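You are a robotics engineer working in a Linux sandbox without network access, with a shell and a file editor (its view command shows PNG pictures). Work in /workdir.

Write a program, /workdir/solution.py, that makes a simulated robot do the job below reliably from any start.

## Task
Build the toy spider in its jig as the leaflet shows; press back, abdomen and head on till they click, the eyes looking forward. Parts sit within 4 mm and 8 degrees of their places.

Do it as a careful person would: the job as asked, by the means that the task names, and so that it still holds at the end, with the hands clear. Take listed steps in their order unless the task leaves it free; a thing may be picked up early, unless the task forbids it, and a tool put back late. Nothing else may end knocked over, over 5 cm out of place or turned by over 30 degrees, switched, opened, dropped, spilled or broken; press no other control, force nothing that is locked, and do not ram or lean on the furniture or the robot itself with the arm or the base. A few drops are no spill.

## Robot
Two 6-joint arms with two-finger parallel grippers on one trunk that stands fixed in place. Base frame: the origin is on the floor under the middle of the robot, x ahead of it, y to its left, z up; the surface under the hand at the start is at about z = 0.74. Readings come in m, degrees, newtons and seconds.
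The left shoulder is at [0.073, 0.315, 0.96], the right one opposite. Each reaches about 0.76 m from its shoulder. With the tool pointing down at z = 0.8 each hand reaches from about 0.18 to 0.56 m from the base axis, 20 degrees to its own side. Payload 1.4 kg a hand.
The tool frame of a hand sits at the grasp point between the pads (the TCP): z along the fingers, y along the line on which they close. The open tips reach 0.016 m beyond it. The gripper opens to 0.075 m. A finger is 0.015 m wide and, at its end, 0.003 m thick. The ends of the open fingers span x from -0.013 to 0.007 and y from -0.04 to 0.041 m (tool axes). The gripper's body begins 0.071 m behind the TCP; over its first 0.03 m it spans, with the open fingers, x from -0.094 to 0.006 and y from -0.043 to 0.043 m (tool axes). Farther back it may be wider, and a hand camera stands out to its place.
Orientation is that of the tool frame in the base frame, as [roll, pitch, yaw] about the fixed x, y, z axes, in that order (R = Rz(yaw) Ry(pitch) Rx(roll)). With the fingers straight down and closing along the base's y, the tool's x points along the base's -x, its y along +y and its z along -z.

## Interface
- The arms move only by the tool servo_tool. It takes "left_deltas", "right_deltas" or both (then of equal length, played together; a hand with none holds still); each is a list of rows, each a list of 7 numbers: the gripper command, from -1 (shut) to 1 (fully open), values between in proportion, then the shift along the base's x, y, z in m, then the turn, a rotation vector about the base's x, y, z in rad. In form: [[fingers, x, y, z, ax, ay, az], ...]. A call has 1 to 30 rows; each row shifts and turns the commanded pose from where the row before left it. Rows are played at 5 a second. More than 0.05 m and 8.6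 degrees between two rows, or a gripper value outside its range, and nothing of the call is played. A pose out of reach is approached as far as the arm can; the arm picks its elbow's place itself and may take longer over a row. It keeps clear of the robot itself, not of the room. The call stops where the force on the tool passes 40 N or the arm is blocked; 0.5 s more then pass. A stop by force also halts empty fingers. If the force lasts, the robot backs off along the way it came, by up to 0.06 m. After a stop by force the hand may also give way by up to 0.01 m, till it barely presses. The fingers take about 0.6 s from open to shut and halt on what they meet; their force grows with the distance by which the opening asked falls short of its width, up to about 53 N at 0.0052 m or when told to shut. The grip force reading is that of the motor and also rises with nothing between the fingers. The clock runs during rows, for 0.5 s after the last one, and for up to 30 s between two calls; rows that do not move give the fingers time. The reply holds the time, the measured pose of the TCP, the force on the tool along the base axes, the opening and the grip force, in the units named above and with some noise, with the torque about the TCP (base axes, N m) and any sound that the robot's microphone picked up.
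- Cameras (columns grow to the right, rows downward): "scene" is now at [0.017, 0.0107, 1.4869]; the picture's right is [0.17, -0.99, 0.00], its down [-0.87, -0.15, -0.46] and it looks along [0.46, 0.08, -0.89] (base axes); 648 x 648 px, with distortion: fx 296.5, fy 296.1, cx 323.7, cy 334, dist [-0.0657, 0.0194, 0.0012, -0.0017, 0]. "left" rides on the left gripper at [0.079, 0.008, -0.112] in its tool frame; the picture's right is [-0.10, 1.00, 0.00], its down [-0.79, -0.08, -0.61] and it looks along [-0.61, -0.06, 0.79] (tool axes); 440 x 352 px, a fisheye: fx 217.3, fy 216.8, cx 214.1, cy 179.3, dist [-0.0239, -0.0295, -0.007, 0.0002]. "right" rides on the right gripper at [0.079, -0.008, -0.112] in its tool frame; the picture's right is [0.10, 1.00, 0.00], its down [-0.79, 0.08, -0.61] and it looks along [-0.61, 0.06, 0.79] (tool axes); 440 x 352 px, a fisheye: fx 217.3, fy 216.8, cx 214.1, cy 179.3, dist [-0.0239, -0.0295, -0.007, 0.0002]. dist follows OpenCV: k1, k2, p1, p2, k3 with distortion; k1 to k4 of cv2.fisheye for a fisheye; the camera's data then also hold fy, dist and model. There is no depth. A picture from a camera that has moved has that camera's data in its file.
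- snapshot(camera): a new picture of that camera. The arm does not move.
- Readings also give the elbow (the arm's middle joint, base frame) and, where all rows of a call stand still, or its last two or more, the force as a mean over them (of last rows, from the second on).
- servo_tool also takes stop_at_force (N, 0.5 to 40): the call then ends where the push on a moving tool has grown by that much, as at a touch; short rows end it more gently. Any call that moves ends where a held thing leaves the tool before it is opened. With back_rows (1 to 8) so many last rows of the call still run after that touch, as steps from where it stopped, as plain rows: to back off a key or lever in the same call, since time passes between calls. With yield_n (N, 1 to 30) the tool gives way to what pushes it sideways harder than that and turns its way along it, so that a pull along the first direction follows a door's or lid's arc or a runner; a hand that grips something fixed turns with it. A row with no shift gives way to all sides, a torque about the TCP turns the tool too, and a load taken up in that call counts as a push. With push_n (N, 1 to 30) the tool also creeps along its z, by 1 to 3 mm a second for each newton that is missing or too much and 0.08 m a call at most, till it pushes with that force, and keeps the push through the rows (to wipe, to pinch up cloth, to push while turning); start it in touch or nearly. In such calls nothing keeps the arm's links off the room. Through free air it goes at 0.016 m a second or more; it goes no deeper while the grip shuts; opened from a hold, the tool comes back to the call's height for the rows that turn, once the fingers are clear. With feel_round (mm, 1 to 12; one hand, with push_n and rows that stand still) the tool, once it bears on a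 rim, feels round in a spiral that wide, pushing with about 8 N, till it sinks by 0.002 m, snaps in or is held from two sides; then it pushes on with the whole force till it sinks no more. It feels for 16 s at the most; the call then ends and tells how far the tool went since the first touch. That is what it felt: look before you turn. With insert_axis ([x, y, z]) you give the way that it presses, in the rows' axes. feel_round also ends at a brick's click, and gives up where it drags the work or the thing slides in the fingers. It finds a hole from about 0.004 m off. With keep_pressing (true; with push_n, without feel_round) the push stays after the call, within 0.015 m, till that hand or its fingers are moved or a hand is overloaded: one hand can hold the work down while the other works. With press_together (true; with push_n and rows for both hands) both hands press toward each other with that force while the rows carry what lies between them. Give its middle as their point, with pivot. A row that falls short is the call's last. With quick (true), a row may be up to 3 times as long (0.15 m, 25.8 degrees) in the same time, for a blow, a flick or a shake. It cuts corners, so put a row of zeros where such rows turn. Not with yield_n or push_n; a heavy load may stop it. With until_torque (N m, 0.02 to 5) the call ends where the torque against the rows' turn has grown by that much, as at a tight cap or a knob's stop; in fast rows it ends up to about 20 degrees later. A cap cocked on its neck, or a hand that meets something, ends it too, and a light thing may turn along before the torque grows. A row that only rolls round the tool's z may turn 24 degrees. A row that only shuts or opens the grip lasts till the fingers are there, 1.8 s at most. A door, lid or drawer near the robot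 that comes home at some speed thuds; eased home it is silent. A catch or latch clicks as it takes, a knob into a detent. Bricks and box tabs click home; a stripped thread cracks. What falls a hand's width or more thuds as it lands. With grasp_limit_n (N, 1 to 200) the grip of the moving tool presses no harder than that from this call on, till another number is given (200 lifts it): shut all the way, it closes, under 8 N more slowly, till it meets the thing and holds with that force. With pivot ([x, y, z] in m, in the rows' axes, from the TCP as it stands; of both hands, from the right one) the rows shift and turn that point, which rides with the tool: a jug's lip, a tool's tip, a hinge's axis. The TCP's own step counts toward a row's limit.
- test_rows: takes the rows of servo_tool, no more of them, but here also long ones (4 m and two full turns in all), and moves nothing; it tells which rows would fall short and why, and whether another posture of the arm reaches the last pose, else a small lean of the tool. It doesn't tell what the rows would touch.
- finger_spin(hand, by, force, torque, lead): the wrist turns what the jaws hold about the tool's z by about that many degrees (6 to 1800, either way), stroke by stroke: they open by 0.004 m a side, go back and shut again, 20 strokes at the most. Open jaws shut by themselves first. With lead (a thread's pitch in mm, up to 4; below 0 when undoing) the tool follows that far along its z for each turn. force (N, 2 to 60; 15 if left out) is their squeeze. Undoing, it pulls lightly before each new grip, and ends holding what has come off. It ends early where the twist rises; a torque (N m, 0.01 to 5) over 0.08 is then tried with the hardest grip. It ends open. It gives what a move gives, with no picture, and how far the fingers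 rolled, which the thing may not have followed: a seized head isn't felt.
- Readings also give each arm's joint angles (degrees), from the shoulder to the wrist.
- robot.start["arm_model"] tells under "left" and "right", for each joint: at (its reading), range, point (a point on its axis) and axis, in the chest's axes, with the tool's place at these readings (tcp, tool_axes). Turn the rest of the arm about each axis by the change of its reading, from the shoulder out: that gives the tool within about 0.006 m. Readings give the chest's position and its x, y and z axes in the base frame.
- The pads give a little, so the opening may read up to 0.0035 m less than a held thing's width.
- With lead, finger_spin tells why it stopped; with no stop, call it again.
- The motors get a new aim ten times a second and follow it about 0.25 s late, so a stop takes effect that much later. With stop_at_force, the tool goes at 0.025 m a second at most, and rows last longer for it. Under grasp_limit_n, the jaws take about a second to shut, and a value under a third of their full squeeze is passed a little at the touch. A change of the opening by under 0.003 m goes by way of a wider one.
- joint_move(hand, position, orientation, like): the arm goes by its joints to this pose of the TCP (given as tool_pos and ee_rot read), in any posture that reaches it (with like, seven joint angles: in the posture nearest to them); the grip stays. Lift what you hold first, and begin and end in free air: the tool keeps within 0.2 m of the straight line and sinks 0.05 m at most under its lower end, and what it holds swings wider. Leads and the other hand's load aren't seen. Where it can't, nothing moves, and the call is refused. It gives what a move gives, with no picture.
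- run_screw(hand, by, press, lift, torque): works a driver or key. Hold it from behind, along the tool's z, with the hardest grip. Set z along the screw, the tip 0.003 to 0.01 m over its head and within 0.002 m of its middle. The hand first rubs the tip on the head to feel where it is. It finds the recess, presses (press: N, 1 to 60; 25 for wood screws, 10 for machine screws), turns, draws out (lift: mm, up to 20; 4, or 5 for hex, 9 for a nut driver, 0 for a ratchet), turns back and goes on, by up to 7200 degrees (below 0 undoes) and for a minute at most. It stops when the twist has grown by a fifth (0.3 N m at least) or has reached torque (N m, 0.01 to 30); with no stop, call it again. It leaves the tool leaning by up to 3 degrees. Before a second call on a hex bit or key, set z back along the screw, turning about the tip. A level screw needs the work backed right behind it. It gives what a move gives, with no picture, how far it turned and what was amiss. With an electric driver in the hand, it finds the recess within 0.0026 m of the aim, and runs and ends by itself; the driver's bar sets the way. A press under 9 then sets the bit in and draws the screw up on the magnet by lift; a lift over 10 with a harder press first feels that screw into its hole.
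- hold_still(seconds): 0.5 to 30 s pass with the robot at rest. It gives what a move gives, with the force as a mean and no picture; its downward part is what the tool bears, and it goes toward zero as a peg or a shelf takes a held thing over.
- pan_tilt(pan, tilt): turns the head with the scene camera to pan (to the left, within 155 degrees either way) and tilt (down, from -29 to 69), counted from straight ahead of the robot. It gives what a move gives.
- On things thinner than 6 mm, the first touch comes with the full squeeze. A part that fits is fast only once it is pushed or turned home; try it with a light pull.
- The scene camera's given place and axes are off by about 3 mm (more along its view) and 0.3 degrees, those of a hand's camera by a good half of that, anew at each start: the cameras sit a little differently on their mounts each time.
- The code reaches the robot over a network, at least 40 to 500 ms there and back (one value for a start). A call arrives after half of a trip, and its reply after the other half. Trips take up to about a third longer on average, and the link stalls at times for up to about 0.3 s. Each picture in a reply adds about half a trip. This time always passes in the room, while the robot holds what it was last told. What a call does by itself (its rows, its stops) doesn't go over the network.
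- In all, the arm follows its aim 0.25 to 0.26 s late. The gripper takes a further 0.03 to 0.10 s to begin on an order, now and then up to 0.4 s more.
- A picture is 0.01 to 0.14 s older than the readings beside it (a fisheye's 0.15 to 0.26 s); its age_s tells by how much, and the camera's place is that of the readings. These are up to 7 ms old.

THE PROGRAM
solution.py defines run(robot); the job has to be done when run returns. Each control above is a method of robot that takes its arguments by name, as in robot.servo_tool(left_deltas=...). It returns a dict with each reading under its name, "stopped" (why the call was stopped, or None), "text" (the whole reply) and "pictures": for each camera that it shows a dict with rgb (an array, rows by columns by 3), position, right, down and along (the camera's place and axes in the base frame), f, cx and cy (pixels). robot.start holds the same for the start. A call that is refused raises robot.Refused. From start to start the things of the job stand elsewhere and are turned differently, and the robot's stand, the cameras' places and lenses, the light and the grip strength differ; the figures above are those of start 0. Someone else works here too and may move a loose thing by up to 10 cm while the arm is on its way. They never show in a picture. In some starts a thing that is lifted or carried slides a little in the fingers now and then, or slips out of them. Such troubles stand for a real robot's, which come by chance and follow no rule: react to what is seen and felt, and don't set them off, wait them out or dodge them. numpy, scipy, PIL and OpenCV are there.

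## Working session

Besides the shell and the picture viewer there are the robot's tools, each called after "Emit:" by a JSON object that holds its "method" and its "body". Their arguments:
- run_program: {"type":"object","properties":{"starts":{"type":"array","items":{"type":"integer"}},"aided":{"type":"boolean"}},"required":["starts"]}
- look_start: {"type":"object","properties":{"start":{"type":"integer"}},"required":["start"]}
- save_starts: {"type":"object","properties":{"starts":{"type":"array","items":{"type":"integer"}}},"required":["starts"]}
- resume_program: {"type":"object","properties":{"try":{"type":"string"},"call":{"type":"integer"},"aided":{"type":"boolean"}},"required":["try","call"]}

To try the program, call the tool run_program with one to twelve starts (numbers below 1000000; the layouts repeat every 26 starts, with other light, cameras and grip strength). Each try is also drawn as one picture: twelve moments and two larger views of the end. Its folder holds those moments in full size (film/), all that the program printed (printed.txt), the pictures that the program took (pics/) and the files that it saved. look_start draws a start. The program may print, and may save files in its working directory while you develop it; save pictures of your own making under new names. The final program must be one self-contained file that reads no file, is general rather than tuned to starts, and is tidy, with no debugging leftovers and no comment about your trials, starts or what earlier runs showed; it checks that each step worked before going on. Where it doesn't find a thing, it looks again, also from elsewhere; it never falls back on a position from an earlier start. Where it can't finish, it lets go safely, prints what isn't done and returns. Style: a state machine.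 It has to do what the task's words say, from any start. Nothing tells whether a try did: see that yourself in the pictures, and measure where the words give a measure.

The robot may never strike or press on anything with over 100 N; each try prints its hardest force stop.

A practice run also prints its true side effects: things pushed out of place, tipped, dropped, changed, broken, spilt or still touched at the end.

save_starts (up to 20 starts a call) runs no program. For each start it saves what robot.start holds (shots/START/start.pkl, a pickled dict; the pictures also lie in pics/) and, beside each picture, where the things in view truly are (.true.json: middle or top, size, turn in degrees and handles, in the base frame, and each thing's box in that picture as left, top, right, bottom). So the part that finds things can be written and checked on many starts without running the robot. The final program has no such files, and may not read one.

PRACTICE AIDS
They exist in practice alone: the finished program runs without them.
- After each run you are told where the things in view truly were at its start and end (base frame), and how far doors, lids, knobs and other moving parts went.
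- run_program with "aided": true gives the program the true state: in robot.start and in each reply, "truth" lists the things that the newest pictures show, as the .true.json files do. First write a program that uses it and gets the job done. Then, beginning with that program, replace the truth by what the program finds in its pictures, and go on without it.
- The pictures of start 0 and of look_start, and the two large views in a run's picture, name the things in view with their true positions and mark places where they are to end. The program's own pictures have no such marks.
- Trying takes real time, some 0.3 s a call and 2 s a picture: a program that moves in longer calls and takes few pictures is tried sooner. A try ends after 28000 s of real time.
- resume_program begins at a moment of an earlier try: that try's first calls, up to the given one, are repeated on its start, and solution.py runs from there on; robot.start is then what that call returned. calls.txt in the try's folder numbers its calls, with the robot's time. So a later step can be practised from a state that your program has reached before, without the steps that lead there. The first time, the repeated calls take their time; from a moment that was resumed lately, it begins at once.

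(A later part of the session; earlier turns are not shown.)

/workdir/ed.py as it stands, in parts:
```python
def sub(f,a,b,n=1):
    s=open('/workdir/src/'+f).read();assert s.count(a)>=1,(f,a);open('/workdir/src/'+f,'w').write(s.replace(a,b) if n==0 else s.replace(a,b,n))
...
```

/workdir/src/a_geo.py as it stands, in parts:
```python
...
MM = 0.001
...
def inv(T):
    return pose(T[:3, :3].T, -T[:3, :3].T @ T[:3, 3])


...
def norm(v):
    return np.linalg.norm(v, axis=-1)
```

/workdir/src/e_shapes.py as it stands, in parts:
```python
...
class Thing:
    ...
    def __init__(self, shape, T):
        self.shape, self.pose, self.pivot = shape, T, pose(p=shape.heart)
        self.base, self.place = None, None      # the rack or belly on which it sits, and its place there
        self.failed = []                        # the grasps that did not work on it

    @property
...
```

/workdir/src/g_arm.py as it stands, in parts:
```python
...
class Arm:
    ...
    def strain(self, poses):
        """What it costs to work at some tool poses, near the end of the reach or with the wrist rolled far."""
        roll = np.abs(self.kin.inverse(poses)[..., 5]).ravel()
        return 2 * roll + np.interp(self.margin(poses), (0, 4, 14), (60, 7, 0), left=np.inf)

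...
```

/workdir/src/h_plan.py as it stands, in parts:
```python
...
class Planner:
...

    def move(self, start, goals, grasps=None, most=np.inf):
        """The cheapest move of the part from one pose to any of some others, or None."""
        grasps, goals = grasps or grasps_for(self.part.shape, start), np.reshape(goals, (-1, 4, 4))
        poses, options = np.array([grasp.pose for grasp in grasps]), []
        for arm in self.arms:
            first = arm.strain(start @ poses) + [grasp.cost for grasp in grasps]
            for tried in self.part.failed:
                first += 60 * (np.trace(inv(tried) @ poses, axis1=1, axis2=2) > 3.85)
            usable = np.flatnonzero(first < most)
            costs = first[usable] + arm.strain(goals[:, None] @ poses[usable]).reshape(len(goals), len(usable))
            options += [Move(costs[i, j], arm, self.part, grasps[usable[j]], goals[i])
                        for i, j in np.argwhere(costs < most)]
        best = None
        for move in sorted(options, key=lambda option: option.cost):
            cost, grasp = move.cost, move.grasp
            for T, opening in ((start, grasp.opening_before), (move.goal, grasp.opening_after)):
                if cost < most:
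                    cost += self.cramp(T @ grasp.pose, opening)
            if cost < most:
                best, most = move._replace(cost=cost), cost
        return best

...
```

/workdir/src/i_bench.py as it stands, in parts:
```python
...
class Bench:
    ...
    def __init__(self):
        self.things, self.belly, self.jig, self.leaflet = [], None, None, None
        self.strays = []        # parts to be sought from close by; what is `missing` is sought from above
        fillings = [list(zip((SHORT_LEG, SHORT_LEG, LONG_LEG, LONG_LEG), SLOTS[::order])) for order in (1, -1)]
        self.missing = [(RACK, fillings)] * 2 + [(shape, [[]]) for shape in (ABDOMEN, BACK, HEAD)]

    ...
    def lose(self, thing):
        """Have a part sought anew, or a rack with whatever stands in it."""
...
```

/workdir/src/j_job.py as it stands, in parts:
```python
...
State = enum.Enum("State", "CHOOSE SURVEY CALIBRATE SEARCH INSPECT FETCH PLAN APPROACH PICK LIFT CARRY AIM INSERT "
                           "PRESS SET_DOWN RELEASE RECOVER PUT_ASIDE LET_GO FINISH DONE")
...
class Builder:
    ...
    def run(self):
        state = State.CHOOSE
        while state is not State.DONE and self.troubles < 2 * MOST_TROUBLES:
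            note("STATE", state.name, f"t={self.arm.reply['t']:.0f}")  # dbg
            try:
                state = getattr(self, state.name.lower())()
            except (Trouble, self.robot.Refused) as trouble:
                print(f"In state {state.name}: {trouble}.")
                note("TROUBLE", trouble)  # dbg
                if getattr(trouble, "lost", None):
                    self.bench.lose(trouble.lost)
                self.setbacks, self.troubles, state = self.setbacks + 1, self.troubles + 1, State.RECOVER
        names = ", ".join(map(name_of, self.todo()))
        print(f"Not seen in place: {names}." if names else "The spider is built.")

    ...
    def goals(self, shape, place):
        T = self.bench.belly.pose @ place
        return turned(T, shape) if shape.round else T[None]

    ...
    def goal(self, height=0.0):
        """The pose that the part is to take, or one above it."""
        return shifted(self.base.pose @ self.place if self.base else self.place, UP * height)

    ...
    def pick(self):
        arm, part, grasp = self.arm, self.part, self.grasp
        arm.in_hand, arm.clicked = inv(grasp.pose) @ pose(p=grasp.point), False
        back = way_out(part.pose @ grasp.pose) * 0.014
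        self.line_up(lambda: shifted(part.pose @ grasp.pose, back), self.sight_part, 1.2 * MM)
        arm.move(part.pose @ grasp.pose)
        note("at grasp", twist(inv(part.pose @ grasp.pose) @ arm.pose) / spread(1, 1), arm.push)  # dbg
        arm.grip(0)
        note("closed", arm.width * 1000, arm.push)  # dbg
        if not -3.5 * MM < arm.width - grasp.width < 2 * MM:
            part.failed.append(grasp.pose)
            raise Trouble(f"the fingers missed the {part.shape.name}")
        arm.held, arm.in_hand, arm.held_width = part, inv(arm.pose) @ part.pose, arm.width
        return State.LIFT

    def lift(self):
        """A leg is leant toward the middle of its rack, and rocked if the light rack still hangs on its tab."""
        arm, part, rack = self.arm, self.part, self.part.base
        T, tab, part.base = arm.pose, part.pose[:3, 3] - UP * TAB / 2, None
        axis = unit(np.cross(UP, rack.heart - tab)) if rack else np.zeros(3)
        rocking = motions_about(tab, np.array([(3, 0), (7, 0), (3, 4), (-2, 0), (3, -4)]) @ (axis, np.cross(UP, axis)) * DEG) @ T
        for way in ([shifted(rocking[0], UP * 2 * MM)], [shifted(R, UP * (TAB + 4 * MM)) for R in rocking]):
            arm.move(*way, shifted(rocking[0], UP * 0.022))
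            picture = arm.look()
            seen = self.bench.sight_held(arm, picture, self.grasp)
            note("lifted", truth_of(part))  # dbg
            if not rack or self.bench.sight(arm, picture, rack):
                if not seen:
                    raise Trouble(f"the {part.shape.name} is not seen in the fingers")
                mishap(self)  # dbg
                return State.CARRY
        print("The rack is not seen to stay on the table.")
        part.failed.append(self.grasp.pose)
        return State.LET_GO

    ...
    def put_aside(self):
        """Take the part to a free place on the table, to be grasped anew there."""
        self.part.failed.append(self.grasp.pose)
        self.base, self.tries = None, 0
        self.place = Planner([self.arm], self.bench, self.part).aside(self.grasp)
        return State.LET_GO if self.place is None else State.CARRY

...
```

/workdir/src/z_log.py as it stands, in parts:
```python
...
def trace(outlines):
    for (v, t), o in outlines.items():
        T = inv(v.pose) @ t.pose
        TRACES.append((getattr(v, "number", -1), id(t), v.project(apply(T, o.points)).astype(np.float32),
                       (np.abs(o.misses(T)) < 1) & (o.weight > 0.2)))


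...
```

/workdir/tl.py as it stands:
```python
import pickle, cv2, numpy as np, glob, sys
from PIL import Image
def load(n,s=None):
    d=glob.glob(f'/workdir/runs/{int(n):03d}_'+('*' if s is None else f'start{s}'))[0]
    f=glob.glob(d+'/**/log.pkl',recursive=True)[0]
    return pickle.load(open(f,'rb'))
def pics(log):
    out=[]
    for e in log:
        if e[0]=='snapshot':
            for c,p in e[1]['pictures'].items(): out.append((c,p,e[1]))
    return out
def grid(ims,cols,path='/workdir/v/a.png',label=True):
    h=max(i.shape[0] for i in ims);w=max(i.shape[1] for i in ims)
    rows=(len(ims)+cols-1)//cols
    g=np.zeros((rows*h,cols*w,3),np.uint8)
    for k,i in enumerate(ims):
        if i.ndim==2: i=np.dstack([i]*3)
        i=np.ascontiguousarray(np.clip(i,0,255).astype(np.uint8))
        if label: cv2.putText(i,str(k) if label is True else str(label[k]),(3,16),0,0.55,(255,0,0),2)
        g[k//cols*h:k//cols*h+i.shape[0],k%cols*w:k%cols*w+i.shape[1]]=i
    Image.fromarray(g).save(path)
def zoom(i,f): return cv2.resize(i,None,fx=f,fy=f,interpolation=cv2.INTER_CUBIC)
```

```bash
cd /workdir && grep -n "failed" src/[a-z]_*.py src/m1.py sim_plan.py && python3 - <<'E'
from ed import *
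sub('e_shapes.py','''        self.failed = []                        # the grasps that did not work on it
''','')
sub('i_bench.py','''is sought from above
''','''is sought from above
        self.awkward = []       # the tool poses at which something did not work
''')
sub('h_plan.py','''            first = arm.strain(start @ poses) + [grasp.cost for grasp in grasps]
            for tried in self.part.failed:
                first += 60 * (np.trace(inv(tried) @ poses, axis1=1, axis2=2) > 3.85)
            usable = np.flatnonzero(first < most)
            costs = first[usable] + arm.strain(goals[:, None] @ poses[usable]).reshape(len(goals), len(usable))
''','''            first = self.effort(arm, start @ poses) + [grasp.cost for grasp in grasps]
            usable = np.flatnonzero(first < most)
            costs = first[usable] + self.effort(arm, goals[:, None] @ poses[usable]).reshape(len(goals), len(usable))
''')
sub('h_plan.py','''    def move(self, start, goals, grasps=None''','''    def effort(self, arm, poses):
        """What it costs an arm to work at some tool poses; much more where one like it has failed before."""
        poses = poses.reshape(-1, 4, 4)
        failures = [(norm((poses - T)[:, :3, 3]) < 0.025) & ((poses * T)[:, :3, :3].sum((1, 2)) > 2.85)
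                    for T in self.bench.awkward]
        return arm.strain(poses) + 60 * sum(failures)

    def move(self, start, goals, grasps=None''')
sub('j_job.py','''        if not -3.5 * MM < arm.width - grasp.width < 2 * MM:
            part.failed.append(grasp.pose)
''','''        if not -max(3.5 * MM, 0.1 * grasp.width) < arm.width - grasp.width < 2 * MM:
''')
sub('j_job.py','''        part.failed.append(self.grasp.pose)
        return State.LET_GO''','''        self.bench.awkward.append(T)
        return State.LET_GO''')
sub('j_job.py','''        self.part.failed.append(self.grasp.pose)
''','''        self.bench.awkward.append(self.goal() @ self.grasp.pose)
''')
sub('j_job.py','''                    self.bench.lose(trouble.lost)
''','''                    self.bench.lose(trouble.lost)
                if state in (State.APPROACH, State.PICK):
                    self.bench.awkward.append(self.part.pose @ self.grasp.pose)
''')
E
cat src/m1.py; cat sim_plan.py; cat src/d_kin.py
```

```text
src/e_shapes.py:113:        self.failed = []                        # the grasps that did not work on it
src/h_plan.py:122:            for tried in self.part.failed:
src/j_job.py:277:            part.failed.append(grasp.pose)
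src/j_job.py:299:        part.failed.append(self.grasp.pose)
src/j_job.py:387:        self.part.failed.append(self.grasp.pose)


# ---- experiment: parts are dropped on purpose, to practise the search
DROPPED = set()


def mishap(b):
    arm, part = b.arm, b.part
    if part.shape in DROPPED or not b.base:
        return
    DROPPED.add(part.shape)
    rng = np.random.default_rng(int(abs(part.pose[0, 3]) * 1e6))
    T = shifted(arm.pose, UP * rng.uniform(0.003, 0.045))
    if rng.random() < 0.4:
        A = arm.above(arm.pose); B = arm.above(b.tool_at(0))
        arm.travel(changed(A, difference(B, A) * rng.uniform(0.2, 1)))
    else:
        arm.move(T, step=0.02)
    note("DROP", part.shape.name, part.heart * 1000)
    arm.opening = arm.width + 0.012; arm.held_width = 1
    arm.play([np.zeros(6)] * 2)
"""offline: run Builder's planning states on all layouts; clearance to clutter"""
from plan_test import *
import sys,dev
NOTES=[]
dev.note=lambda *a:NOTES.append(' '.join(map(str,a)))
KIT=('leg','spider')
def clutter(s): return [t for t in LAY[s]['things'] if not any(k in t['name'] for k in KIT) and 'centre' in t]
HP=np.vstack([apply(T,sh.solid.points) for sh,T in hand_parts(.06)])
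def near(s,T):
    P=apply(T,HP);best=(1,'')
    for t in clutter(s):
        q=np.abs(apply(inv(upright(t['centre'],t['yaw']*DEG)),P))-np.array(t['size'])/2
        d=norm(np.maximum(q,0)).min()
        if 'twine' in t['name']: d=norm(P-t['centre']).min()-.037
        if 'insert' in t['name']: d=np.hypot(np.maximum(norm((P-t['centre'])[:,:2])-.089,0),np.maximum(q[:,2],0)).min()
        best=min(best,(d,t['name']))
    return best
def builder(s):
    arms,b=fake(s);B=Builder(arms[0].robot);B.arms,B.bench=arms,b;b.missing=[]
    for a in arms: a.sighted_at=a.joints;a.parked=True;a.leaflet=b.leaflet
    B.inspections=[];return B
def play(B,s):
    out=[];cl=(1,'')
    st=State.CHOOSE
    while st is not State.FINISH:
        if st is State.APPROACH:
            g=B.grasp;T=B.goal()@g.pose;cl=min(cl,near(s,T),near(s,B.origin@g.pose))
            out.append(f"{B.part.shape.name[0] if not B.part.shape.is_leg else ''}{B.arm.name[0].upper()}{ {14:'r',12:'F',6:'S'}.get(round(g.width*1000),'')}{np.arccos(-T[2,2])/DEG:.0f}"+('' if B.base else '~')+('' if B.part.shape.is_leg else '/'+NOTES[-1].split()[-3]))
            if B.base: B.part.seat(B.base,B.place)
            else: B.part.pose=B.place
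            st=State.CHOOSE
        st=getattr(B,st.name.lower())()
    return out,cl
if __name__=='__main__':
  for s in map(int,sys.argv[1:]) if sys.argv[1:] else range(26):
    t0=time.time();B=builder(s);out,cl=play(B,s)
    print(f'{s:2d}',*out,len(B.todo()) or '',f'{cl[0]*1000:.0f}{cl[1][:7]}',round(time.time()-t0),flush=True)
# ---------------------------------------------------------------- the arm's geometry

class Kinematics:
    """One arm: a turning base, three parallel joints, then two wrist joints whose axes meet."""

    def __init__(self, start, hand):
        model = start["arm_model"][hand]
        chest = pose(np.array(start["chest axes"]).T, start["chest position"])
        self.used = [i for i, (low, high) in enumerate(model["range"]) if high > low]
        self.rest = np.array(model["at"])[self.used] * DEG
        self.limits = np.array(model["range"])[self.used] * DEG
        self.points = apply(chest, np.array(model["point"])[self.used])
        self.axes = unit(np.array(model["axis"])[self.used] @ chest[:3, :3].T)
        self.tool = chest @ pose(np.array(model["tool_axes"]).T, model["tcp"])
        self.tool[:3, :3] = rot(rotvec(self.tool[:3, :3]))
        p = self.points
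        wrist = p[5] + self.axes[5] * ((p[4] - p[5]) @ self.axes[5])
        self.base, self.wrist = p[0], apply(inv(self.tool), wrist)
        self.shoulder = complex(norm((p[1] - p[0])[:2]), p[1, 2] - p[0, 2])
        self.links = norm(p[2] - p[1]), norm(p[3] - p[2]), norm(wrist - p[3])
        self.zero = self.angles(self.tool[None])[0][0]
        self.signs = np.sign(wrap(self.angles(self.forward(self.rest + 0.01)[0][None])[0][0] - self.zero))

    def forward(self, q):
        """The tool's pose, its Jacobian and the places of the joints."""
        T, axes, points = np.eye(4), [], []
        for axis, point, turn in zip(self.axes, self.points, q - self.rest):
            axes.append(T[:3, :3] @ axis)
            points.append(apply(T, point))
            R = rot(axis * turn)
            T = T @ pose(R, point - R @ point)
        T = T @ self.tool
        return T, np.c_[np.cross(axes, T[:3, 3] - points), axes].T, np.array(points)

    def angles(self, poses):
        wrist = poses[:, :3, :3] @ self.wrist + poses[:, :3, 3] - self.base
        out = unit(wrist * (1, 1, 0))
        side = np.cross(UP, out)
        x, y, z = np.moveaxis(poses[:, :3, :3], -1, 0)
        pitch = np.arctan2(z[:, 2], (z * out).sum(1))
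        a, b, c = self.links
        span = (wrist * out).sum(1) + 1j * wrist[:, 2] - c * np.exp(1j * pitch) - self.shoulder
        elbow = np.arccos(np.clip((np.abs(span) ** 2 - a * a - b * b) / (2 * a * b), -1, 1))
        upper = np.angle(span) + np.arctan2(b * np.sin(elbow), a + b * np.cos(elbow))
        return np.c_[heading(out.T), upper, elbow, pitch - upper + elbow, np.arcsin((z * side).sum(1).clip(-1, 1)),
                     np.arctan2((x * side).sum(1), (y * side).sum(1))], a + b - np.abs(span)

    def inverse(self, poses):
        """Joint angles for one pose or many."""
        poses = np.asarray(poses)
        q = self.rest + self.signs * (self.angles(poses.reshape(-1, 4, 4))[0] - self.zero)
        middle = self.limits.mean(1)
        return (middle + wrap(q - middle)).reshape(poses.shape[:-2] + (6,))

    def margin(self, poses, offsets=0.0):
        """How far inside its reach each pose lies: degrees to a joint's end, or half the mm to full stretch."""
        poses = np.asarray(poses).reshape(-1, 4, 4)
        q = self.inverse(poses) - offsets
        ends = np.minimum(q - self.limits[:, 0], self.limits[:, 1] - q).min(1) / DEG
        return np.minimum(ends, self.angles(poses)[1] / (2 * MM))
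```

```bash
cd /workdir && ls runs/022_start118 && cat summ.py && cat build.py && tail -5 runs/022_start117/calls.txt && cat runs/022_start117/printed.txt && time python3 sim_plan.py 0 5 14 21
```

```text
calls.txt
film
film.png
log.pkl
notes.txt
pics
printed.txt
sights.pkl
solution.py
traces.pkl
"""summ.py run: per start, one line per move + judge from the last truth"""
from tl import *
import re
def judge(L):
    T={}
    tr=[e[1]['truth'] for e in L if e[0]=='snapshot' and 'scene' in e[1]['pictures'] and e[1].get('truth')]
    if not tr: return ''
    tr=tr[-1];b=[t for t in tr if t['name']=='spider back']
    if not b: return 'no back'
    c=np.array(b[0]['centre']);out=[]
    for t in tr:
        if t['name'] in('short leg','long leg'):
            a=min((75,105,-75,-105) if 'short' in t['name'] else(45,135,-45,-135),key=lambda a:abs(a-t['yaw']))
            r,z=(.0588,.775) if 'short' in t['name'] else(.0668,.777)
            e=np.array(t['centre'])-[c[0]+r*np.cos(np.radians(a)),c[1]+r*np.sin(np.radians(a)),z];out.append((np.linalg.norm(e)*1000,abs(t['yaw']-a),t['tilt']))
        if t['name']=='spider head': out.append((np.linalg.norm(t['centre']-c-[-.053,0,-.007])*1000,abs(t['yaw']+90),t['tilt']));hy=t['yaw']+90
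        if t['name']=='spider abdomen': out.append((np.linalg.norm(t['centre']-c-[.06,0,.001])*1000,0,t['tilt']))
    return f'n={len(out)} backz={c[2]} worst mm,yaw,tilt={np.max(out,0).round(1)}'
for d in sorted(glob.glob(f'/workdir/runs/{int(sys.argv[1]):03d}_*')):
    s=int(d.split('start')[1]);line=''
    for l in open(d+'/notes.txt'):
        w=l.split()
        if len(w)<3: continue
        if w[2]=='=====':
            line+=f" | {w[3][:2]}{w[-5][0].upper()}{'' if w[-4]=='True' else '~'}{ {'14.00':'r','12.00':'F','6.00':'S'}.get(w[-2],'')}{float(w[-1]):.0f}"
        elif w[2]=='PECK' or (w[2]=='STATE' and w[3]=='PRESS'): line+='.'
        elif w[2]=='TROUBLE' or w[2]=='NOT' or w[2]=='SLID': line+=f" [{w[0]} {w[1]} {' '.join(w[2+(w[2]=='TROUBLE'):])[:70]}]"
        elif w[2]=='TEXT' and 'snap' not in l: line+=f" <{w[0]} {' '.join(w[3:])[:60]}>"
        elif w[2]=='STATE': t=w[4]
        elif 'Error' in l: line+=' '+l
    print(s,t,line,'\n   =>',judge(load(int(sys.argv[1]),s)))
import sys,re,glob,os
"""build.py [final] [experiment file]"""
final='final' in sys.argv
parts=sorted(f for f in glob.glob('/workdir/src/[a-y]_*.py'))+[a for a in sys.argv[1:] if a.endswith('.py')]
s=''.join(open(f).read() for f in parts)
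if final: s=''.join(l for l in s.splitlines(True) if not l.rstrip().endswith('# dbg')).rstrip()+'\n'
else: s+=open('/workdir/src/z_log.py').read()
compile(s,'solution.py','exec');open('/workdir/solution.py','w').write(s);print(len(s.splitlines()),'lines')
301 568.9 s servo_tool
302 569.2 s snapshot
303 574.9 s servo_tool
304 575.8 s servo_tool
305 576.0 s snapshot
The spider is built.
 0 Lr23 Lr23 Rr56 Lr51 Rr51 RS37 Lr31 Lr22 bL20/9 aL30/11 hL15/1  38treat i 5
 5 Lr15 Lr15 Rr41 Rr51 Rr41 RS37 Lr18 Lr27 bR40/18 aL35/12 hL15/4  39treat i 4
14 Lr15 Lr15 Rr41 Lr41 Rr41 RS37 Lr18 Lr18 bL20/8 aL30/16 hL15/4  61ball of 4
21 hL57~/48 Lr41 Lr51 Rr27 Rr32 Rr31 Rr51 Lr41 LS41 bR30/13 aR40/14 hL35/12  193window  4
real	0m18.938s
user	0m23.471s
sys	0m0.812s
```

```bash
cd /workdir && python3 build.py && cp -r src old/src_ctx8a
```

```text
2006 lines
```

Emit:
{"method": "run_program", "body": {"starts": [134,138,140,145,146,147,148,149,150,151,152,153]}}

```text
start 134: the program ran to its end; ended at 950 s after 411 calls; force stops 0; side effects: none; picture: runs/023_start134/film.png
truly, at the start (base frame, m): short leg middle [0.328, 0.427, 0.775], turned 81.0 degrees; short leg middle [0.374, 0.42, 0.775], turned 81.0 degrees; long leg middle [0.421, 0.42, 0.777], turned 81.0 degrees; long leg middle [0.466, 0.413, 0.777], turned 81.0 degrees; short leg middle [0.334, -0.188, 0.775], turned -71.0 degrees; short leg middle [0.377, -0.173, 0.775], turned -71.0 degrees; long leg middle [0.424, -0.165, 0.777], turned -71.0 degrees; long leg middle [0.467, -0.15, 0.777], turned -71.0 degrees; spider back middle [0.682, 0.371, 0.752], turned 88.0 degrees; spider abdomen middle [0.355, 0.011, 0.764], turned -154.0 degrees; spider head middle [0.631, -0.075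, 0.756], turned 142.0 degrees; ball of twine middle [0.431, 0.594, 0.776], turned -84.0 degrees; leg block middle [0.397, 0.42, 0.751], turned -99.0 degrees; leg block middle [0.4, -0.169, 0.751], turned -71.0 degrees; house side middle [0.26, 0.77, 0.779], turned -90.0 degrees; bare tree middle [0.335, 0.77, 0.796], turned -90.0 degrees
truly, at the end (base frame, m): short leg middle [0.489, 0.212, 0.775], turned 105.0 degrees; short leg middle [0.52, 0.212, 0.775], turned 75.0 degrees; long leg middle [0.457, 0.202, 0.777], turned 135.0 degrees; long leg middle [0.552, 0.203, 0.777], turned 45.0 degrees; short leg middle [0.489, 0.098, 0.775], turned -105.0 degrees; short leg middle [0.52, 0.098, 0.775], turned -75.0 degrees; long leg middle [0.458, 0.107, 0.777], turned -134.0 degrees; long leg middle [0.553, 0.109, 0.777], turned -44.0 degrees; spider back middle [0.505, 0.155, 0.781], turned 154.0 degrees; spider abdomen middle [0.167, -0.134, 0.763], turned 29.0 degrees; spider head middle [0.631, -0.075, 0.756], turned 142.0 degrees; leg block middle [0.397, 0.421, 0.751], turned -99.0 degrees; ball of twine middle [0.431, 0.594, 0.776], turned -84.0 degrees; treat insert middle [0.495, -0.39, 0.764], turned -80.0 degrees; party bucket middle [0.495, -0.625, 0.812], turned 180.0 degrees; window gable middle [0.41, 0.77, 0.811], turned -90.0 degrees
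In state CARRY: the abdomen slipped out of the fingers.
There is no abdomen that can be grasped.
Not seen in place: the spider's abdomen, the spider's head.

start 138: the program ran to its end; ended at 652 s after 342 calls; force stops 0; side effects: none; picture: runs/023_start138/film.png
truly, at the start (base frame, m): short leg middle [0.544, 0.242, 0.775], turned 81.0 degrees; short leg middle [0.59, 0.235, 0.775], turned 81.0 degrees; long leg middle [0.636, 0.235, 0.777], turned 81.0 degrees; long leg middle [0.682, 0.228, 0.777], turned 81.0 degrees; short leg middle [0.412, -0.294, 0.775], turned -86.0 degrees; short leg middle [0.458, -0.29, 0.775], turned -86.0 degrees; long leg middle [0.505, -0.295, 0.777], turned -86.0 degrees; long leg middle [0.551, -0.292, 0.777], turned -86.0 degrees; spider back middle [0.347, 0.158, 0.752], turned 24.0 degrees; spider abdomen middle [0.406, -0.167, 0.764], turned 139.0 degrees; spider head middle [0.675, -0.269, 0.756], turned 144.0 degrees; house side middle [0.31, 0.62, 0.779], turned -90.0 degrees; leg block middle [0.482, -0.293, 0.751], turned -86.0 degrees; bare tree middle [0.385, 0.62, 0.796], turned -90.0 degrees; window gable middle [0.46, 0.62, 0.811], turned -90.0 degrees; slotted block middle [0.385, 0.62, 0.748], turned -90.0 degrees
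truly, at the end (base frame, m): short leg middle [0.571, 0.063, 0.775], turned 75.0 degrees; short leg middle [0.54, 0.062, 0.775], turned 106.0 degrees; long leg middle [0.603, 0.053, 0.777], turned 44.0 degrees; long leg middle [0.508, 0.053, 0.777], turned 136.0 degrees; short leg middle [0.571, -0.052, 0.775], turned -75.0 degrees; short leg middle [0.541, -0.052, 0.775], turned -104.0 degrees; long leg middle [0.508, -0.042, 0.777], turned -135.0 degrees; long leg middle [0.603, -0.042, 0.777], turned -45.0 degrees; spider back middle [0.555, 0.005, 0.781], turned 39.0 degrees; spider abdomen middle [0.615, 0.005, 0.782], turned 165.0 degrees; spider head middle [0.502, 0.005, 0.774], turned -93.0 degrees; house side middle [0.31, 0.62, 0.779], turned -90.0 degrees; bare tree middle [0.385, 0.62, 0.796], turned -90.0 degrees; slotted block middle [0.385, 0.62, 0.748], turned -90.0 degrees; window gable middle [0.46, 0.62, 0.811], turned -90.0 degrees; treat insert middle [0.545, -0.54, 0.764], turned -80.0 degrees
The spider is built.

start 140: the program ran to its end; ended at 786 s after 368 calls; force stops 0; side effects: none; picture: runs/023_start140/film.png
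truly, at the start (base frame, m): short leg middle [0.425, 0.307, 0.775], turned 86.0 degrees; short leg middle [0.471, 0.304, 0.775], turned 86.0 degrees; long leg middle [0.518, 0.309, 0.777], turned 86.0 degrees; long leg middle [0.564, 0.306, 0.777], turned 86.0 degrees; short leg middle [0.544, -0.29, 0.775], turned -68.0 degrees; short leg middle [0.586, -0.273, 0.775], turned -68.0 degrees; long leg middle [0.632, -0.263, 0.777], turned -68.0 degrees; long leg middle [0.674, -0.245, 0.777], turned -68.0 degrees; spider back middle [0.414, -0.008, 0.752], turned 85.0 degrees; spider abdomen middle [0.622, -0.128, 0.764], turned -71.0 degrees; spider head middle [0.445, -0.19, 0.756], turned 113.0 degrees; leg block middle [0.494, 0.307, 0.751], turned -94.0 degrees; spider belly middle [0.609, 0.055, 0.762], turned -90.0 degrees; treat insert middle [0.595, -0.49, 0.764], turned -80.0 degrees
truly, at the end (base frame, m): short leg middle [0.621, 0.112, 0.775], turned 75.0 degrees; short leg middle [0.591, 0.112, 0.775], turned 105.0 degrees; long leg middle [0.654, 0.102, 0.777], turned 44.0 degrees; long leg middle [0.559, 0.103, 0.777], turned 133.0 degrees; short leg middle [0.59, -0.002, 0.775], turned -105.0 degrees; short leg middle [0.621, -0.002, 0.775], turned -74.0 degrees; long leg middle [0.558, 0.007, 0.777], turned -135.0 degrees; long leg middle [0.653, 0.008, 0.777], turned -44.0 degrees; spider back middle [0.605, 0.055, 0.781], turned 113.0 degrees; spider abdomen middle [0.665, 0.055, 0.782], turned -19.0 degrees; spider head middle [0.552, 0.055, 0.774], turned -91.0 degrees; house side middle [0.36, 0.67, 0.779], turned -90.0 degrees; ball of twine middle [0.53, 0.459, 0.776], turned -84.0 degrees; slotted block middle [0.435, 0.67, 0.748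], turned -90.0 degrees; leg block middle [0.497, 0.309, 0.751], turned -93.0 degrees; window gable middle [0.51, 0.67, 0.811], turned -90.0 degrees
In state PICK: the back is not seen where it was.
The spider is built.

start 145: the program ran to its end; ended at 605 s after 316 calls; force stops 0; side effects: none; picture: runs/023_start145/film.png
truly, at the start (base frame, m): short leg middle [0.381, 0.192, 0.775], turned 103.0 degrees; short leg middle [0.426, 0.202, 0.775], turned 103.0 degrees; long leg middle [0.469, 0.221, 0.777], turned 103.0 degrees; long leg middle [0.514, 0.231, 0.777], turned 103.0 degrees; short leg middle [0.431, -0.285, 0.775], turned -91.0 degrees; short leg middle [0.477, -0.286, 0.775], turned -91.0 degrees; long leg middle [0.523, -0.295, 0.777], turned -91.0 degrees; long leg middle [0.569, -0.296, 0.777], turned -91.0 degrees; spider back middle [0.648, 0.074, 0.752], turned -164.0 degrees; spider abdomen middle [0.717, -0.302, 0.764], turned -122.0 degrees; spider head middle [0.308, -0.242, 0.756], turned -6.0 degrees; bare tree middle [0.335, 0.62, 0.796], turned -90.0 degrees; house side middle [0.26, 0.62, 0.779], turned -90.0 degrees; window gable middle [0.41, 0.62, 0.811], turned -90.0 degrees; slotted block middle [0.335, 0.62, 0.748], turned -90.0 degrees; ball of twine middle [0.493, 0.415, 0.776], turned -102.0 degrees
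truly, at the end (base frame, m): short leg middle [0.49, 0.062, 0.775], turned 105.0 degrees; short leg middle [0.52, 0.062, 0.775], turned 75.0 degrees; long leg middle [0.458, 0.053, 0.777], turned 134.0 degrees; long leg middle [0.553, 0.052, 0.777], turned 45.0 degrees; short leg middle [0.489, -0.052, 0.775], turned -105.0 degrees; short leg middle [0.52, -0.052, 0.775], turned -74.0 degrees; long leg middle [0.458, -0.043, 0.777], turned -135.0 degrees; long leg middle [0.552, -0.043, 0.777], turned -45.0 degrees; spider back middle [0.505, 0.005, 0.781], turned -148.0 degrees; spider abdomen middle [0.565, 0.005, 0.782], turned -76.0 degrees; spider head middle [0.452, 0.005, 0.774], turned -90.0 degrees; house side middle [0.26, 0.62, 0.779], turned -90.0 degrees; bare tree middle [0.335, 0.62, 0.796], turned -90.0 degrees; window gable middle [0.41, 0.62, 0.811], turned -90.0 degrees; slotted block middle [0.335, 0.62, 0.748], turned -90.0 degrees; ball of twine middle [0.493, 0.415, 0.776], turned -102.0 degrees
The spider is built.

start 146: the program ran to its end; ended at 732 s after 338 calls; force stops 0; side effects: none; picture: runs/023_start146/film.png
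truly, at the start (base frame, m): short leg middle [0.319, 0.351, 0.775], turned 56.0 degrees; short leg middle [0.358, 0.325, 0.775], turned 56.0 degrees; long leg middle [0.4, 0.307, 0.777], turned 56.0 degrees; long leg middle [0.439, 0.281, 0.777], turned 56.0 degrees; short leg middle [0.302, -0.151, 0.775], turned -105.0 degrees; short leg middle [0.347, -0.163, 0.775], turned -105.0 degrees; long leg middle [0.389, -0.182, 0.777], turned -105.0 degrees; long leg middle [0.434, -0.194, 0.777], turned -105.0 degrees; spider back middle [0.36, 0.153, 0.752], turned 151.0 degrees; spider abdomen middle [0.575, -0.113, 0.764], turned 128.0 degrees; spider head middle [0.534, 0.223, 0.756], turned 59.0 degrees; leg block middle [0.368, -0.173, 0.751], turned -105.0 degrees; leg block middle [0.379, 0.316, 0.751], turned -124.0 degrees; spider belly middle [0.508, 0.055, 0.762], turned -90.0 degrees; ball of twine middle [0.44, 0.475, 0.776], turned -90.0 degrees
truly, at the end (base frame, m): short leg middle [0.521, 0.113, 0.775], turned 75.0 degrees; short leg middle [0.49, 0.113, 0.775], turned 106.0 degrees; long leg middle [0.553, 0.103, 0.777], turned 45.0 degrees; long leg middle [0.458, 0.103, 0.777], turned 135.0 degrees; short leg middle [0.49, -0.001, 0.775], turned -105.0 degrees; short leg middle [0.521, -0.002, 0.775], turned -75.0 degrees; long leg middle [0.459, 0.007, 0.777], turned -135.0 degrees; long leg middle [0.553, 0.009, 0.777], turned -44.0 degrees; spider back middle [0.505, 0.056, 0.781], turned 107.0 degrees; spider abdomen middle [0.565, 0.056, 0.782], turned 151.0 degrees; spider head middle [0.452, 0.056, 0.774], turned -92.0 degrees; ball of twine middle [0.44, 0.475, 0.776], turned -90.0 degrees; bare tree middle [0.335, 0.67, 0.796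], turned -90.0 degrees; house side middle [0.26, 0.67, 0.779], turned -90.0 degrees; leg block middle [0.384, 0.318, 0.751], turned -124.0 degrees; window gable middle [0.41, 0.67, 0.811], turned -90.0 degrees
In state PICK: the back is not seen where it was.
The spider is built.

start 147: the program ran to its end; ended at 604 s after 337 calls; force stops 0; side effects: none; picture: runs/023_start147/film.png
truly, at the start (base frame, m): short leg middle [0.387, 0.354, 0.775], turned 91.0 degrees; short leg middle [0.433, 0.355, 0.775], turned 91.0 degrees; long leg middle [0.479, 0.364, 0.777], turned 91.0 degrees; long leg middle [0.525, 0.365, 0.777], turned 91.0 degrees; short leg middle [0.433, -0.215, 0.775], turned -89.0 degrees; short leg middle [0.479, -0.215, 0.775], turned -89.0 degrees; long leg middle [0.526, -0.222, 0.777], turned -89.0 degrees; long leg middle [0.572, -0.221, 0.777], turned -89.0 degrees; spider back middle [0.62, 0.228, 0.752], turned 85.0 degrees; spider abdomen middle [0.518, -0.11, 0.764], turned -7.0 degrees; spider head middle [0.71, -0.217, 0.756], turned 88.0 degrees; leg block middle [0.456, 0.359, 0.751], turned -89.0 degrees; spider belly middle [0.559, 0.055, 0.762], turned -90.0 degrees; treat insert middle [0.545, -0.49, 0.764], turned -80.0 degrees; ball of twine middle [0.546, 0.496, 0.776], turned -95.0 degrees; leg block middle [0.502, -0.218, 0.751], turned -89.0 degrees
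truly, at the end (base frame, m): short leg middle [0.571, 0.112, 0.775], turned 75.0 degrees; short leg middle [0.54, 0.112, 0.775], turned 105.0 degrees; long leg middle [0.603, 0.102, 0.777], turned 44.0 degrees; long leg middle [0.508, 0.103, 0.777], turned 134.0 degrees; short leg middle [0.571, -0.002, 0.775], turned -75.0 degrees; short leg middle [0.54, -0.002, 0.775], turned -105.0 degrees; long leg middle [0.509, 0.007, 0.777], turned -134.0 degrees; long leg middle [0.603, 0.008, 0.777], turned -44.0 degrees; spider back middle [0.555, 0.055, 0.781], turned 21.0 degrees; spider abdomen middle [0.615, 0.055, 0.782], turned -15.0 degrees; spider head middle [0.502, 0.055, 0.774], turned -91.0 degrees; house side middle [0.31, 0.67, 0.779], turned -90.0 degrees; leg block middle [0.458, 0.361, 0.751], turned -88.0 degrees; slotted block middle [0.385, 0.67, 0.748], turned -90.0 degrees; ball of twine middle [0.546, 0.496, 0.776], turned -95.0 degrees; treat insert middle [0.545, -0.49, 0.764], turned -80.0 degrees
The spider is built.

start 148: the program ran to its end; ended at 676 s after 328 calls; force stops 0; side effects: none; picture: runs/023_start148/film.png
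truly, at the start (base frame, m): short leg middle [0.465, 0.312, 0.775], turned 82.0 degrees; short leg middle [0.51, 0.306, 0.775], turned 82.0 degrees; long leg middle [0.557, 0.307, 0.777], turned 82.0 degrees; long leg middle [0.602, 0.3, 0.777], turned 82.0 degrees; short leg middle [0.499, -0.259, 0.775], turned -93.0 degrees; short leg middle [0.545, -0.261, 0.775], turned -93.0 degrees; long leg middle [0.591, -0.272, 0.777], turned -93.0 degrees; long leg middle [0.636, -0.275, 0.777], turned -93.0 degrees; spider back middle [0.493, 0.183, 0.752], turned -165.0 degrees; spider abdomen middle [0.747, -0.162, 0.764], turned 89.0 degrees; spider head middle [0.291, -0.203, 0.756], turned 155.0 degrees; house side middle [0.31, 0.62, 0.779], turned -90.0 degrees; bare tree middle [0.385, 0.62, 0.796], turned -90.0 degrees; slotted block middle [0.385, 0.62, 0.748], turned -90.0 degrees; window gable middle [0.46, 0.62, 0.811], turned -90.0 degrees; ball of twine middle [0.506, 0.441, 0.776], turned -91.0 degrees
truly, at the end (base frame, m): short leg middle [0.571, 0.062, 0.775], turned 75.0 degrees; short leg middle [0.54, 0.062, 0.775], turned 105.0 degrees; long leg middle [0.603, 0.052, 0.777], turned 44.0 degrees; long leg middle [0.509, 0.053, 0.777], turned 134.0 degrees; short leg middle [0.571, -0.052, 0.775], turned -75.0 degrees; short leg middle [0.54, -0.052, 0.775], turned -106.0 degrees; long leg middle [0.508, -0.043, 0.777], turned -135.0 degrees; long leg middle [0.603, -0.042, 0.777], turned -45.0 degrees; spider back middle [0.555, 0.005, 0.781], turned -179.0 degrees; spider abdomen middle [0.615, 0.005, 0.782], turned -176.0 degrees; spider head middle [0.502, 0.005, 0.774], turned -91.0 degrees; house side middle [0.31, 0.62, 0.779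], turned -90.0 degrees; bare tree middle [0.385, 0.62, 0.796], turned -90.0 degrees; slotted block middle [0.385, 0.62, 0.748], turned -90.0 degrees; window gable middle [0.46, 0.62, 0.811], turned -90.0 degrees; ball of twine middle [0.506, 0.441, 0.776], turned -91.0 degrees
The spider is built.

start 149: the program ran to its end; ended at 591 s after 311 calls; force stops 0; side effects: none; picture: runs/023_start149/film.png
truly, at the start (base frame, m): short leg middle [0.437, 0.298, 0.775], turned 93.0 degrees; short leg middle [0.483, 0.301, 0.775], turned 93.0 degrees; long leg middle [0.528, 0.311, 0.777], turned 93.0 degrees; long leg middle [0.574, 0.314, 0.777], turned 93.0 degrees; short leg middle [0.492, -0.299, 0.775], turned -109.0 degrees; short leg middle [0.536, -0.314, 0.775], turned -109.0 degrees; long leg middle [0.576, -0.337, 0.777], turned -109.0 degrees; long leg middle [0.62, -0.352, 0.777], turned -109.0 degrees; spider back middle [0.573, 0.171, 0.752], turned 83.0 degrees; spider abdomen middle [0.335, -0.04, 0.764], turned -143.0 degrees; spider head middle [0.229, -0.143, 0.756], turned -14.0 degrees; house side middle [0.26, 0.62, 0.779], turned -90.0 degrees; bare tree middle [0.335, 0.62, 0.796], turned -90.0 degrees; window gable middle [0.41, 0.62, 0.811], turned -90.0 degrees; slotted block middle [0.335, 0.62, 0.748], turned -90.0 degrees; ball of twine middle [0.513, 0.444, 0.776], turned -82.0 degrees
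truly, at the end (base frame, m): short leg middle [0.52, 0.062, 0.775], turned 75.0 degrees; short leg middle [0.489, 0.062, 0.775], turned 105.0 degrees; long leg middle [0.552, 0.052, 0.777], turned 45.0 degrees; long leg middle [0.457, 0.052, 0.777], turned 134.0 degrees; short leg middle [0.52, -0.052, 0.775], turned -75.0 degrees; short leg middle [0.489, -0.052, 0.775], turned -105.0 degrees; long leg middle [0.552, -0.043, 0.777], turned -45.0 degrees; long leg middle [0.457, -0.043, 0.777], turned -135.0 degrees; spider back middle [0.505, 0.005, 0.781], turned 71.0 degrees; spider abdomen middle [0.565, 0.005, 0.782], turned -139.0 degrees; spider head middle [0.452, 0.005, 0.774], turned -90.0 degrees; bare tree middle [0.335, 0.62, 0.796], turned -90.0 degrees; house side middle [0.26, 0.62, 0.779], turned -90.0 degrees; window gable middle [0.41, 0.62, 0.811], turned -90.0 degrees; slotted block middle [0.335, 0.62, 0.748], turned -90.0 degrees; treat insert middle [0.495, -0.54, 0.764], turned -80.0 degrees
In state APPROACH: the head is not seen where it was.
The spider is built.

start 150: the program ran to its end; ended at 615 s after 308 calls; force stops 0; side effects: none; picture: runs/023_start150/film.png
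truly, at the start (base frame, m): short leg middle [0.379, 0.4, 0.775], turned 93.0 degrees; short leg middle [0.425, 0.403, 0.775], turned 93.0 degrees; long leg middle [0.471, 0.413, 0.777], turned 93.0 degrees; long leg middle [0.517, 0.415, 0.777], turned 93.0 degrees; short leg middle [0.477, -0.175, 0.775], turned -77.0 degrees; short leg middle [0.522, -0.164, 0.775], turned -77.0 degrees; long leg middle [0.568, -0.162, 0.777], turned -77.0 degrees; long leg middle [0.613, -0.151, 0.777], turned -77.0 degrees; spider back middle [0.537, 0.286, 0.752], turned -22.0 degrees; spider abdomen middle [0.325, -0.062, 0.764], turned -104.0 degrees; spider head middle [0.652, 0.033, 0.756], turned -84.0 degrees; treat insert middle [0.495, -0.44, 0.764], turned -80.0 degrees; leg block middle [0.448, 0.408, 0.751], turned -87.0 degrees; spider belly middle [0.509, 0.105, 0.762], turned -90.0 degrees; party bucket middle [0.495, -0.675, 0.812], turned 180.0 degrees; ball of twine middle [0.492, 0.547, 0.776], turned -93.0 degrees
truly, at the end (base frame, m): short leg middle [0.489, 0.162, 0.775], turned 107.0 degrees; short leg middle [0.521, 0.162, 0.775], turned 75.0 degrees; long leg middle [0.458, 0.153, 0.777], turned 136.0 degrees; long leg middle [0.553, 0.153, 0.777], turned 45.0 degrees; short leg middle [0.49, 0.048, 0.775], turned -106.0 degrees; short leg middle [0.521, 0.048, 0.775], turned -75.0 degrees; long leg middle [0.458, 0.058, 0.777], turned -134.0 degrees; long leg middle [0.553, 0.058, 0.777], turned -45.0 degrees; spider back middle [0.505, 0.105, 0.781], turned -78.0 degrees; spider abdomen middle [0.565, 0.105, 0.782], turned -98.0 degrees; spider head middle [0.452, 0.105, 0.774], turned -88.0 degrees; leg block middle [0.448, 0.408, 0.751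], turned -87.0 degrees; ball of twine middle [0.492, 0.547, 0.776], turned -93.0 degrees; treat insert middle [0.495, -0.44, 0.764], turned -80.0 degrees; bare tree middle [0.335, 0.72, 0.796], turned -90.0 degrees; window gable middle [0.41, 0.72, 0.811], turned -90.0 degrees
The spider is built.

start 151: the program ran to its end; ended at 647 s after 338 calls; force stops 0; side effects: none; picture: runs/023_start151/film.png
truly, at the start (base frame, m): short leg middle [0.477, 0.206, 0.775], turned 66.0 degrees; short leg middle [0.519, 0.188, 0.775], turned 66.0 degrees; long leg middle [0.565, 0.177, 0.777], turned 66.0 degrees; long leg middle [0.607, 0.159, 0.777], turned 66.0 degrees; short leg middle [0.361, -0.372, 0.775], turned -54.0 degrees; short leg middle [0.398, -0.345, 0.775], turned -54.0 degrees; long leg middle [0.44, -0.325, 0.777], turned -54.0 degrees; long leg middle [0.478, -0.298, 0.777], turned -54.0 degrees; spider back middle [0.389, -0.154, 0.752], turned -49.0 degrees; spider abdomen middle [0.676, -0.213, 0.764], turned -132.0 degrees; spider head middle [0.696, -0.028, 0.756], turned 165.0 degrees; house side middle [0.31, 0.57, 0.779], turned -90.0 degrees; bare tree middle [0.385, 0.57, 0.796], turned -90.0 degrees; slotted block middle [0.385, 0.57, 0.748], turned -90.0 degrees; window gable middle [0.46, 0.57, 0.811], turned -90.0 degrees; leg block middle [0.419, -0.335, 0.751], turned -54.0 degrees
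truly, at the end (base frame, m): short leg middle [0.571, 0.012, 0.775], turned 75.0 degrees; short leg middle [0.541, 0.012, 0.775], turned 104.0 degrees; long leg middle [0.509, 0.003, 0.777], turned 134.0 degrees; long leg middle [0.604, 0.002, 0.777], turned 44.0 degrees; short leg middle [0.57, -0.102, 0.775], turned -76.0 degrees; short leg middle [0.54, -0.102, 0.775], turned -106.0 degrees; long leg middle [0.603, -0.093, 0.777], turned -45.0 degrees; long leg middle [0.508, -0.093, 0.777], turned -135.0 degrees; spider back middle [0.555, -0.045, 0.781], turned -29.0 degrees; spider abdomen middle [0.615, -0.045, 0.782], turned -89.0 degrees; spider head middle [0.502, -0.045, 0.774], turned -90.0 degrees; house side middle [0.31, 0.57, 0.779], turned -90.0 degrees; bare tree middle [0.385, 0.57, 0.796], turned -90.0 degrees; slotted block middle [0.385, 0.57, 0.748], turned -90.0 degrees; window gable middle [0.46, 0.57, 0.811], turned -90.0 degrees; leg block middle [0.423, -0.336, 0.751], turned -54.0 degrees
In state PICK: the back is not seen where it was.
The spider is built.

start 152: the program ran to its end; ended at 706 s after 364 calls; force stops 0; side effects: none; picture: runs/023_start152/film.png
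truly, at the start (base frame, m): short leg middle [0.322, 0.261, 0.775], turned 77.0 degrees; short leg middle [0.367, 0.251, 0.775], turned 77.0 degrees; long leg middle [0.414, 0.248, 0.777], turned 77.0 degrees; long leg middle [0.459, 0.238, 0.777], turned 77.0 degrees; short leg middle [0.454, -0.299, 0.775], turned -80.0 degrees; short leg middle [0.499, -0.29, 0.775], turned -80.0 degrees; long leg middle [0.546, -0.29, 0.777], turned -80.0 degrees; long leg middle [0.591, -0.282, 0.777], turned -80.0 degrees; spider back middle [0.642, -0.032, 0.752], turned -6.0 degrees; spider abdomen middle [0.305, -0.149, 0.764], turned 80.0 degrees; spider head middle [0.258, -0.252, 0.756], turned -91.0 degrees; leg block middle [0.39, 0.25, 0.751], turned -103.0 degrees; spider belly middle [0.509, -0.045, 0.762], turned -90.0 degrees; treat insert middle [0.495, -0.59, 0.764], turned -80.0 degrees; leg block middle [0.523, -0.29, 0.751], turned -80.0 degrees
truly, at the end (base frame, m): short leg middle [0.49, 0.012, 0.775], turned 105.0 degrees; short leg middle [0.521, 0.012, 0.775], turned 74.0 degrees; long leg middle [0.553, 0.002, 0.777], turned 44.0 degrees; long leg middle [0.457, 0.002, 0.777], turned 135.0 degrees; short leg middle [0.489, -0.102, 0.775], turned -105.0 degrees; short leg middle [0.52, -0.102, 0.775], turned -75.0 degrees; long leg middle [0.552, -0.092, 0.777], turned -45.0 degrees; long leg middle [0.458, -0.093, 0.777], turned -134.0 degrees; spider back middle [0.505, -0.045, 0.781], turned 90.0 degrees; spider abdomen middle [0.565, -0.045, 0.782], turned 70.0 degrees; spider head middle [0.452, -0.045, 0.774], turned -90.0 degrees; house side middle [0.26, 0.57, 0.779], turned -90.0 degrees; bare tree middle [0.335, 0.57, 0.796],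 turned -90.0 degrees; window gable middle [0.41, 0.57, 0.811], turned -90.0 degrees; slotted block middle [0.335, 0.57, 0.748], turned -90.0 degrees; ball of twine middle [0.527, 0.396, 0.776], turned -101.0 degrees
The spider is built.

start 153: the program ran to its end; ended at 655 s after 353 calls; force stops 0; side effects: none; picture: runs/023_start153/film.png
truly, at the start (base frame, m): short leg middle [0.436, 0.296, 0.775], turned 71.0 degrees; short leg middle [0.48, 0.28, 0.775], turned 71.0 degrees; long leg middle [0.526, 0.273, 0.777], turned 71.0 degrees; long leg middle [0.569, 0.257, 0.777], turned 71.0 degrees; short leg middle [0.421, -0.169, 0.775], turned -121.0 degrees; short leg middle [0.461, -0.193, 0.775], turned -121.0 degrees; long leg middle [0.496, -0.224, 0.777], turned -121.0 degrees; long leg middle [0.535, -0.247, 0.777], turned -121.0 degrees; spider back middle [0.708, 0.121, 0.752], turned 162.0 degrees; spider abdomen middle [0.693, -0.145, 0.764], turned 60.0 degrees; spider head middle [0.713, -0.017, 0.756], turned -161.0 degrees; house side middle [0.31, 0.67, 0.779], turned -90.0 degrees; bare tree middle [0.385, 0.67, 0.796], turned -90.0 degrees; treat insert middle [0.545, -0.49, 0.764], turned -80.0 degrees; window gable middle [0.46, 0.67, 0.811], turned -90.0 degrees; slotted block middle [0.385, 0.67, 0.748], turned -90.0 degrees
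truly, at the end (base frame, m): short leg middle [0.57, 0.112, 0.775], turned 75.0 degrees; short leg middle [0.54, 0.112, 0.775], turned 105.0 degrees; long leg middle [0.603, 0.102, 0.777], turned 44.0 degrees; long leg middle [0.508, 0.103, 0.777], turned 134.0 degrees; short leg middle [0.54, -0.002, 0.775], turned -104.0 degrees; short leg middle [0.57, -0.002, 0.775], turned -75.0 degrees; long leg middle [0.507, 0.008, 0.777], turned -135.0 degrees; long leg middle [0.603, 0.009, 0.777], turned -44.0 degrees; spider back middle [0.555, 0.055, 0.781], turned 133.0 degrees; spider abdomen middle [0.615, 0.055, 0.782], turned 97.0 degrees; spider head middle [0.502, 0.055, 0.774], turned -90.0 degrees; house side middle [0.31, 0.67, 0.779], turned -90.0 degrees; ball of twine middle [0.513, 0.454, 0.776], turned -105.0 degrees; slotted block middle [0.385, 0.67, 0.748], turned -90.0 degrees; window gable middle [0.46, 0.67, 0.811], turned -90.0 degrees; treat insert middle [0.545, -0.49, 0.764], turned -80.0 degrees
In state CARRY: the head has slid too far in the fingers.
The spider is built.
```

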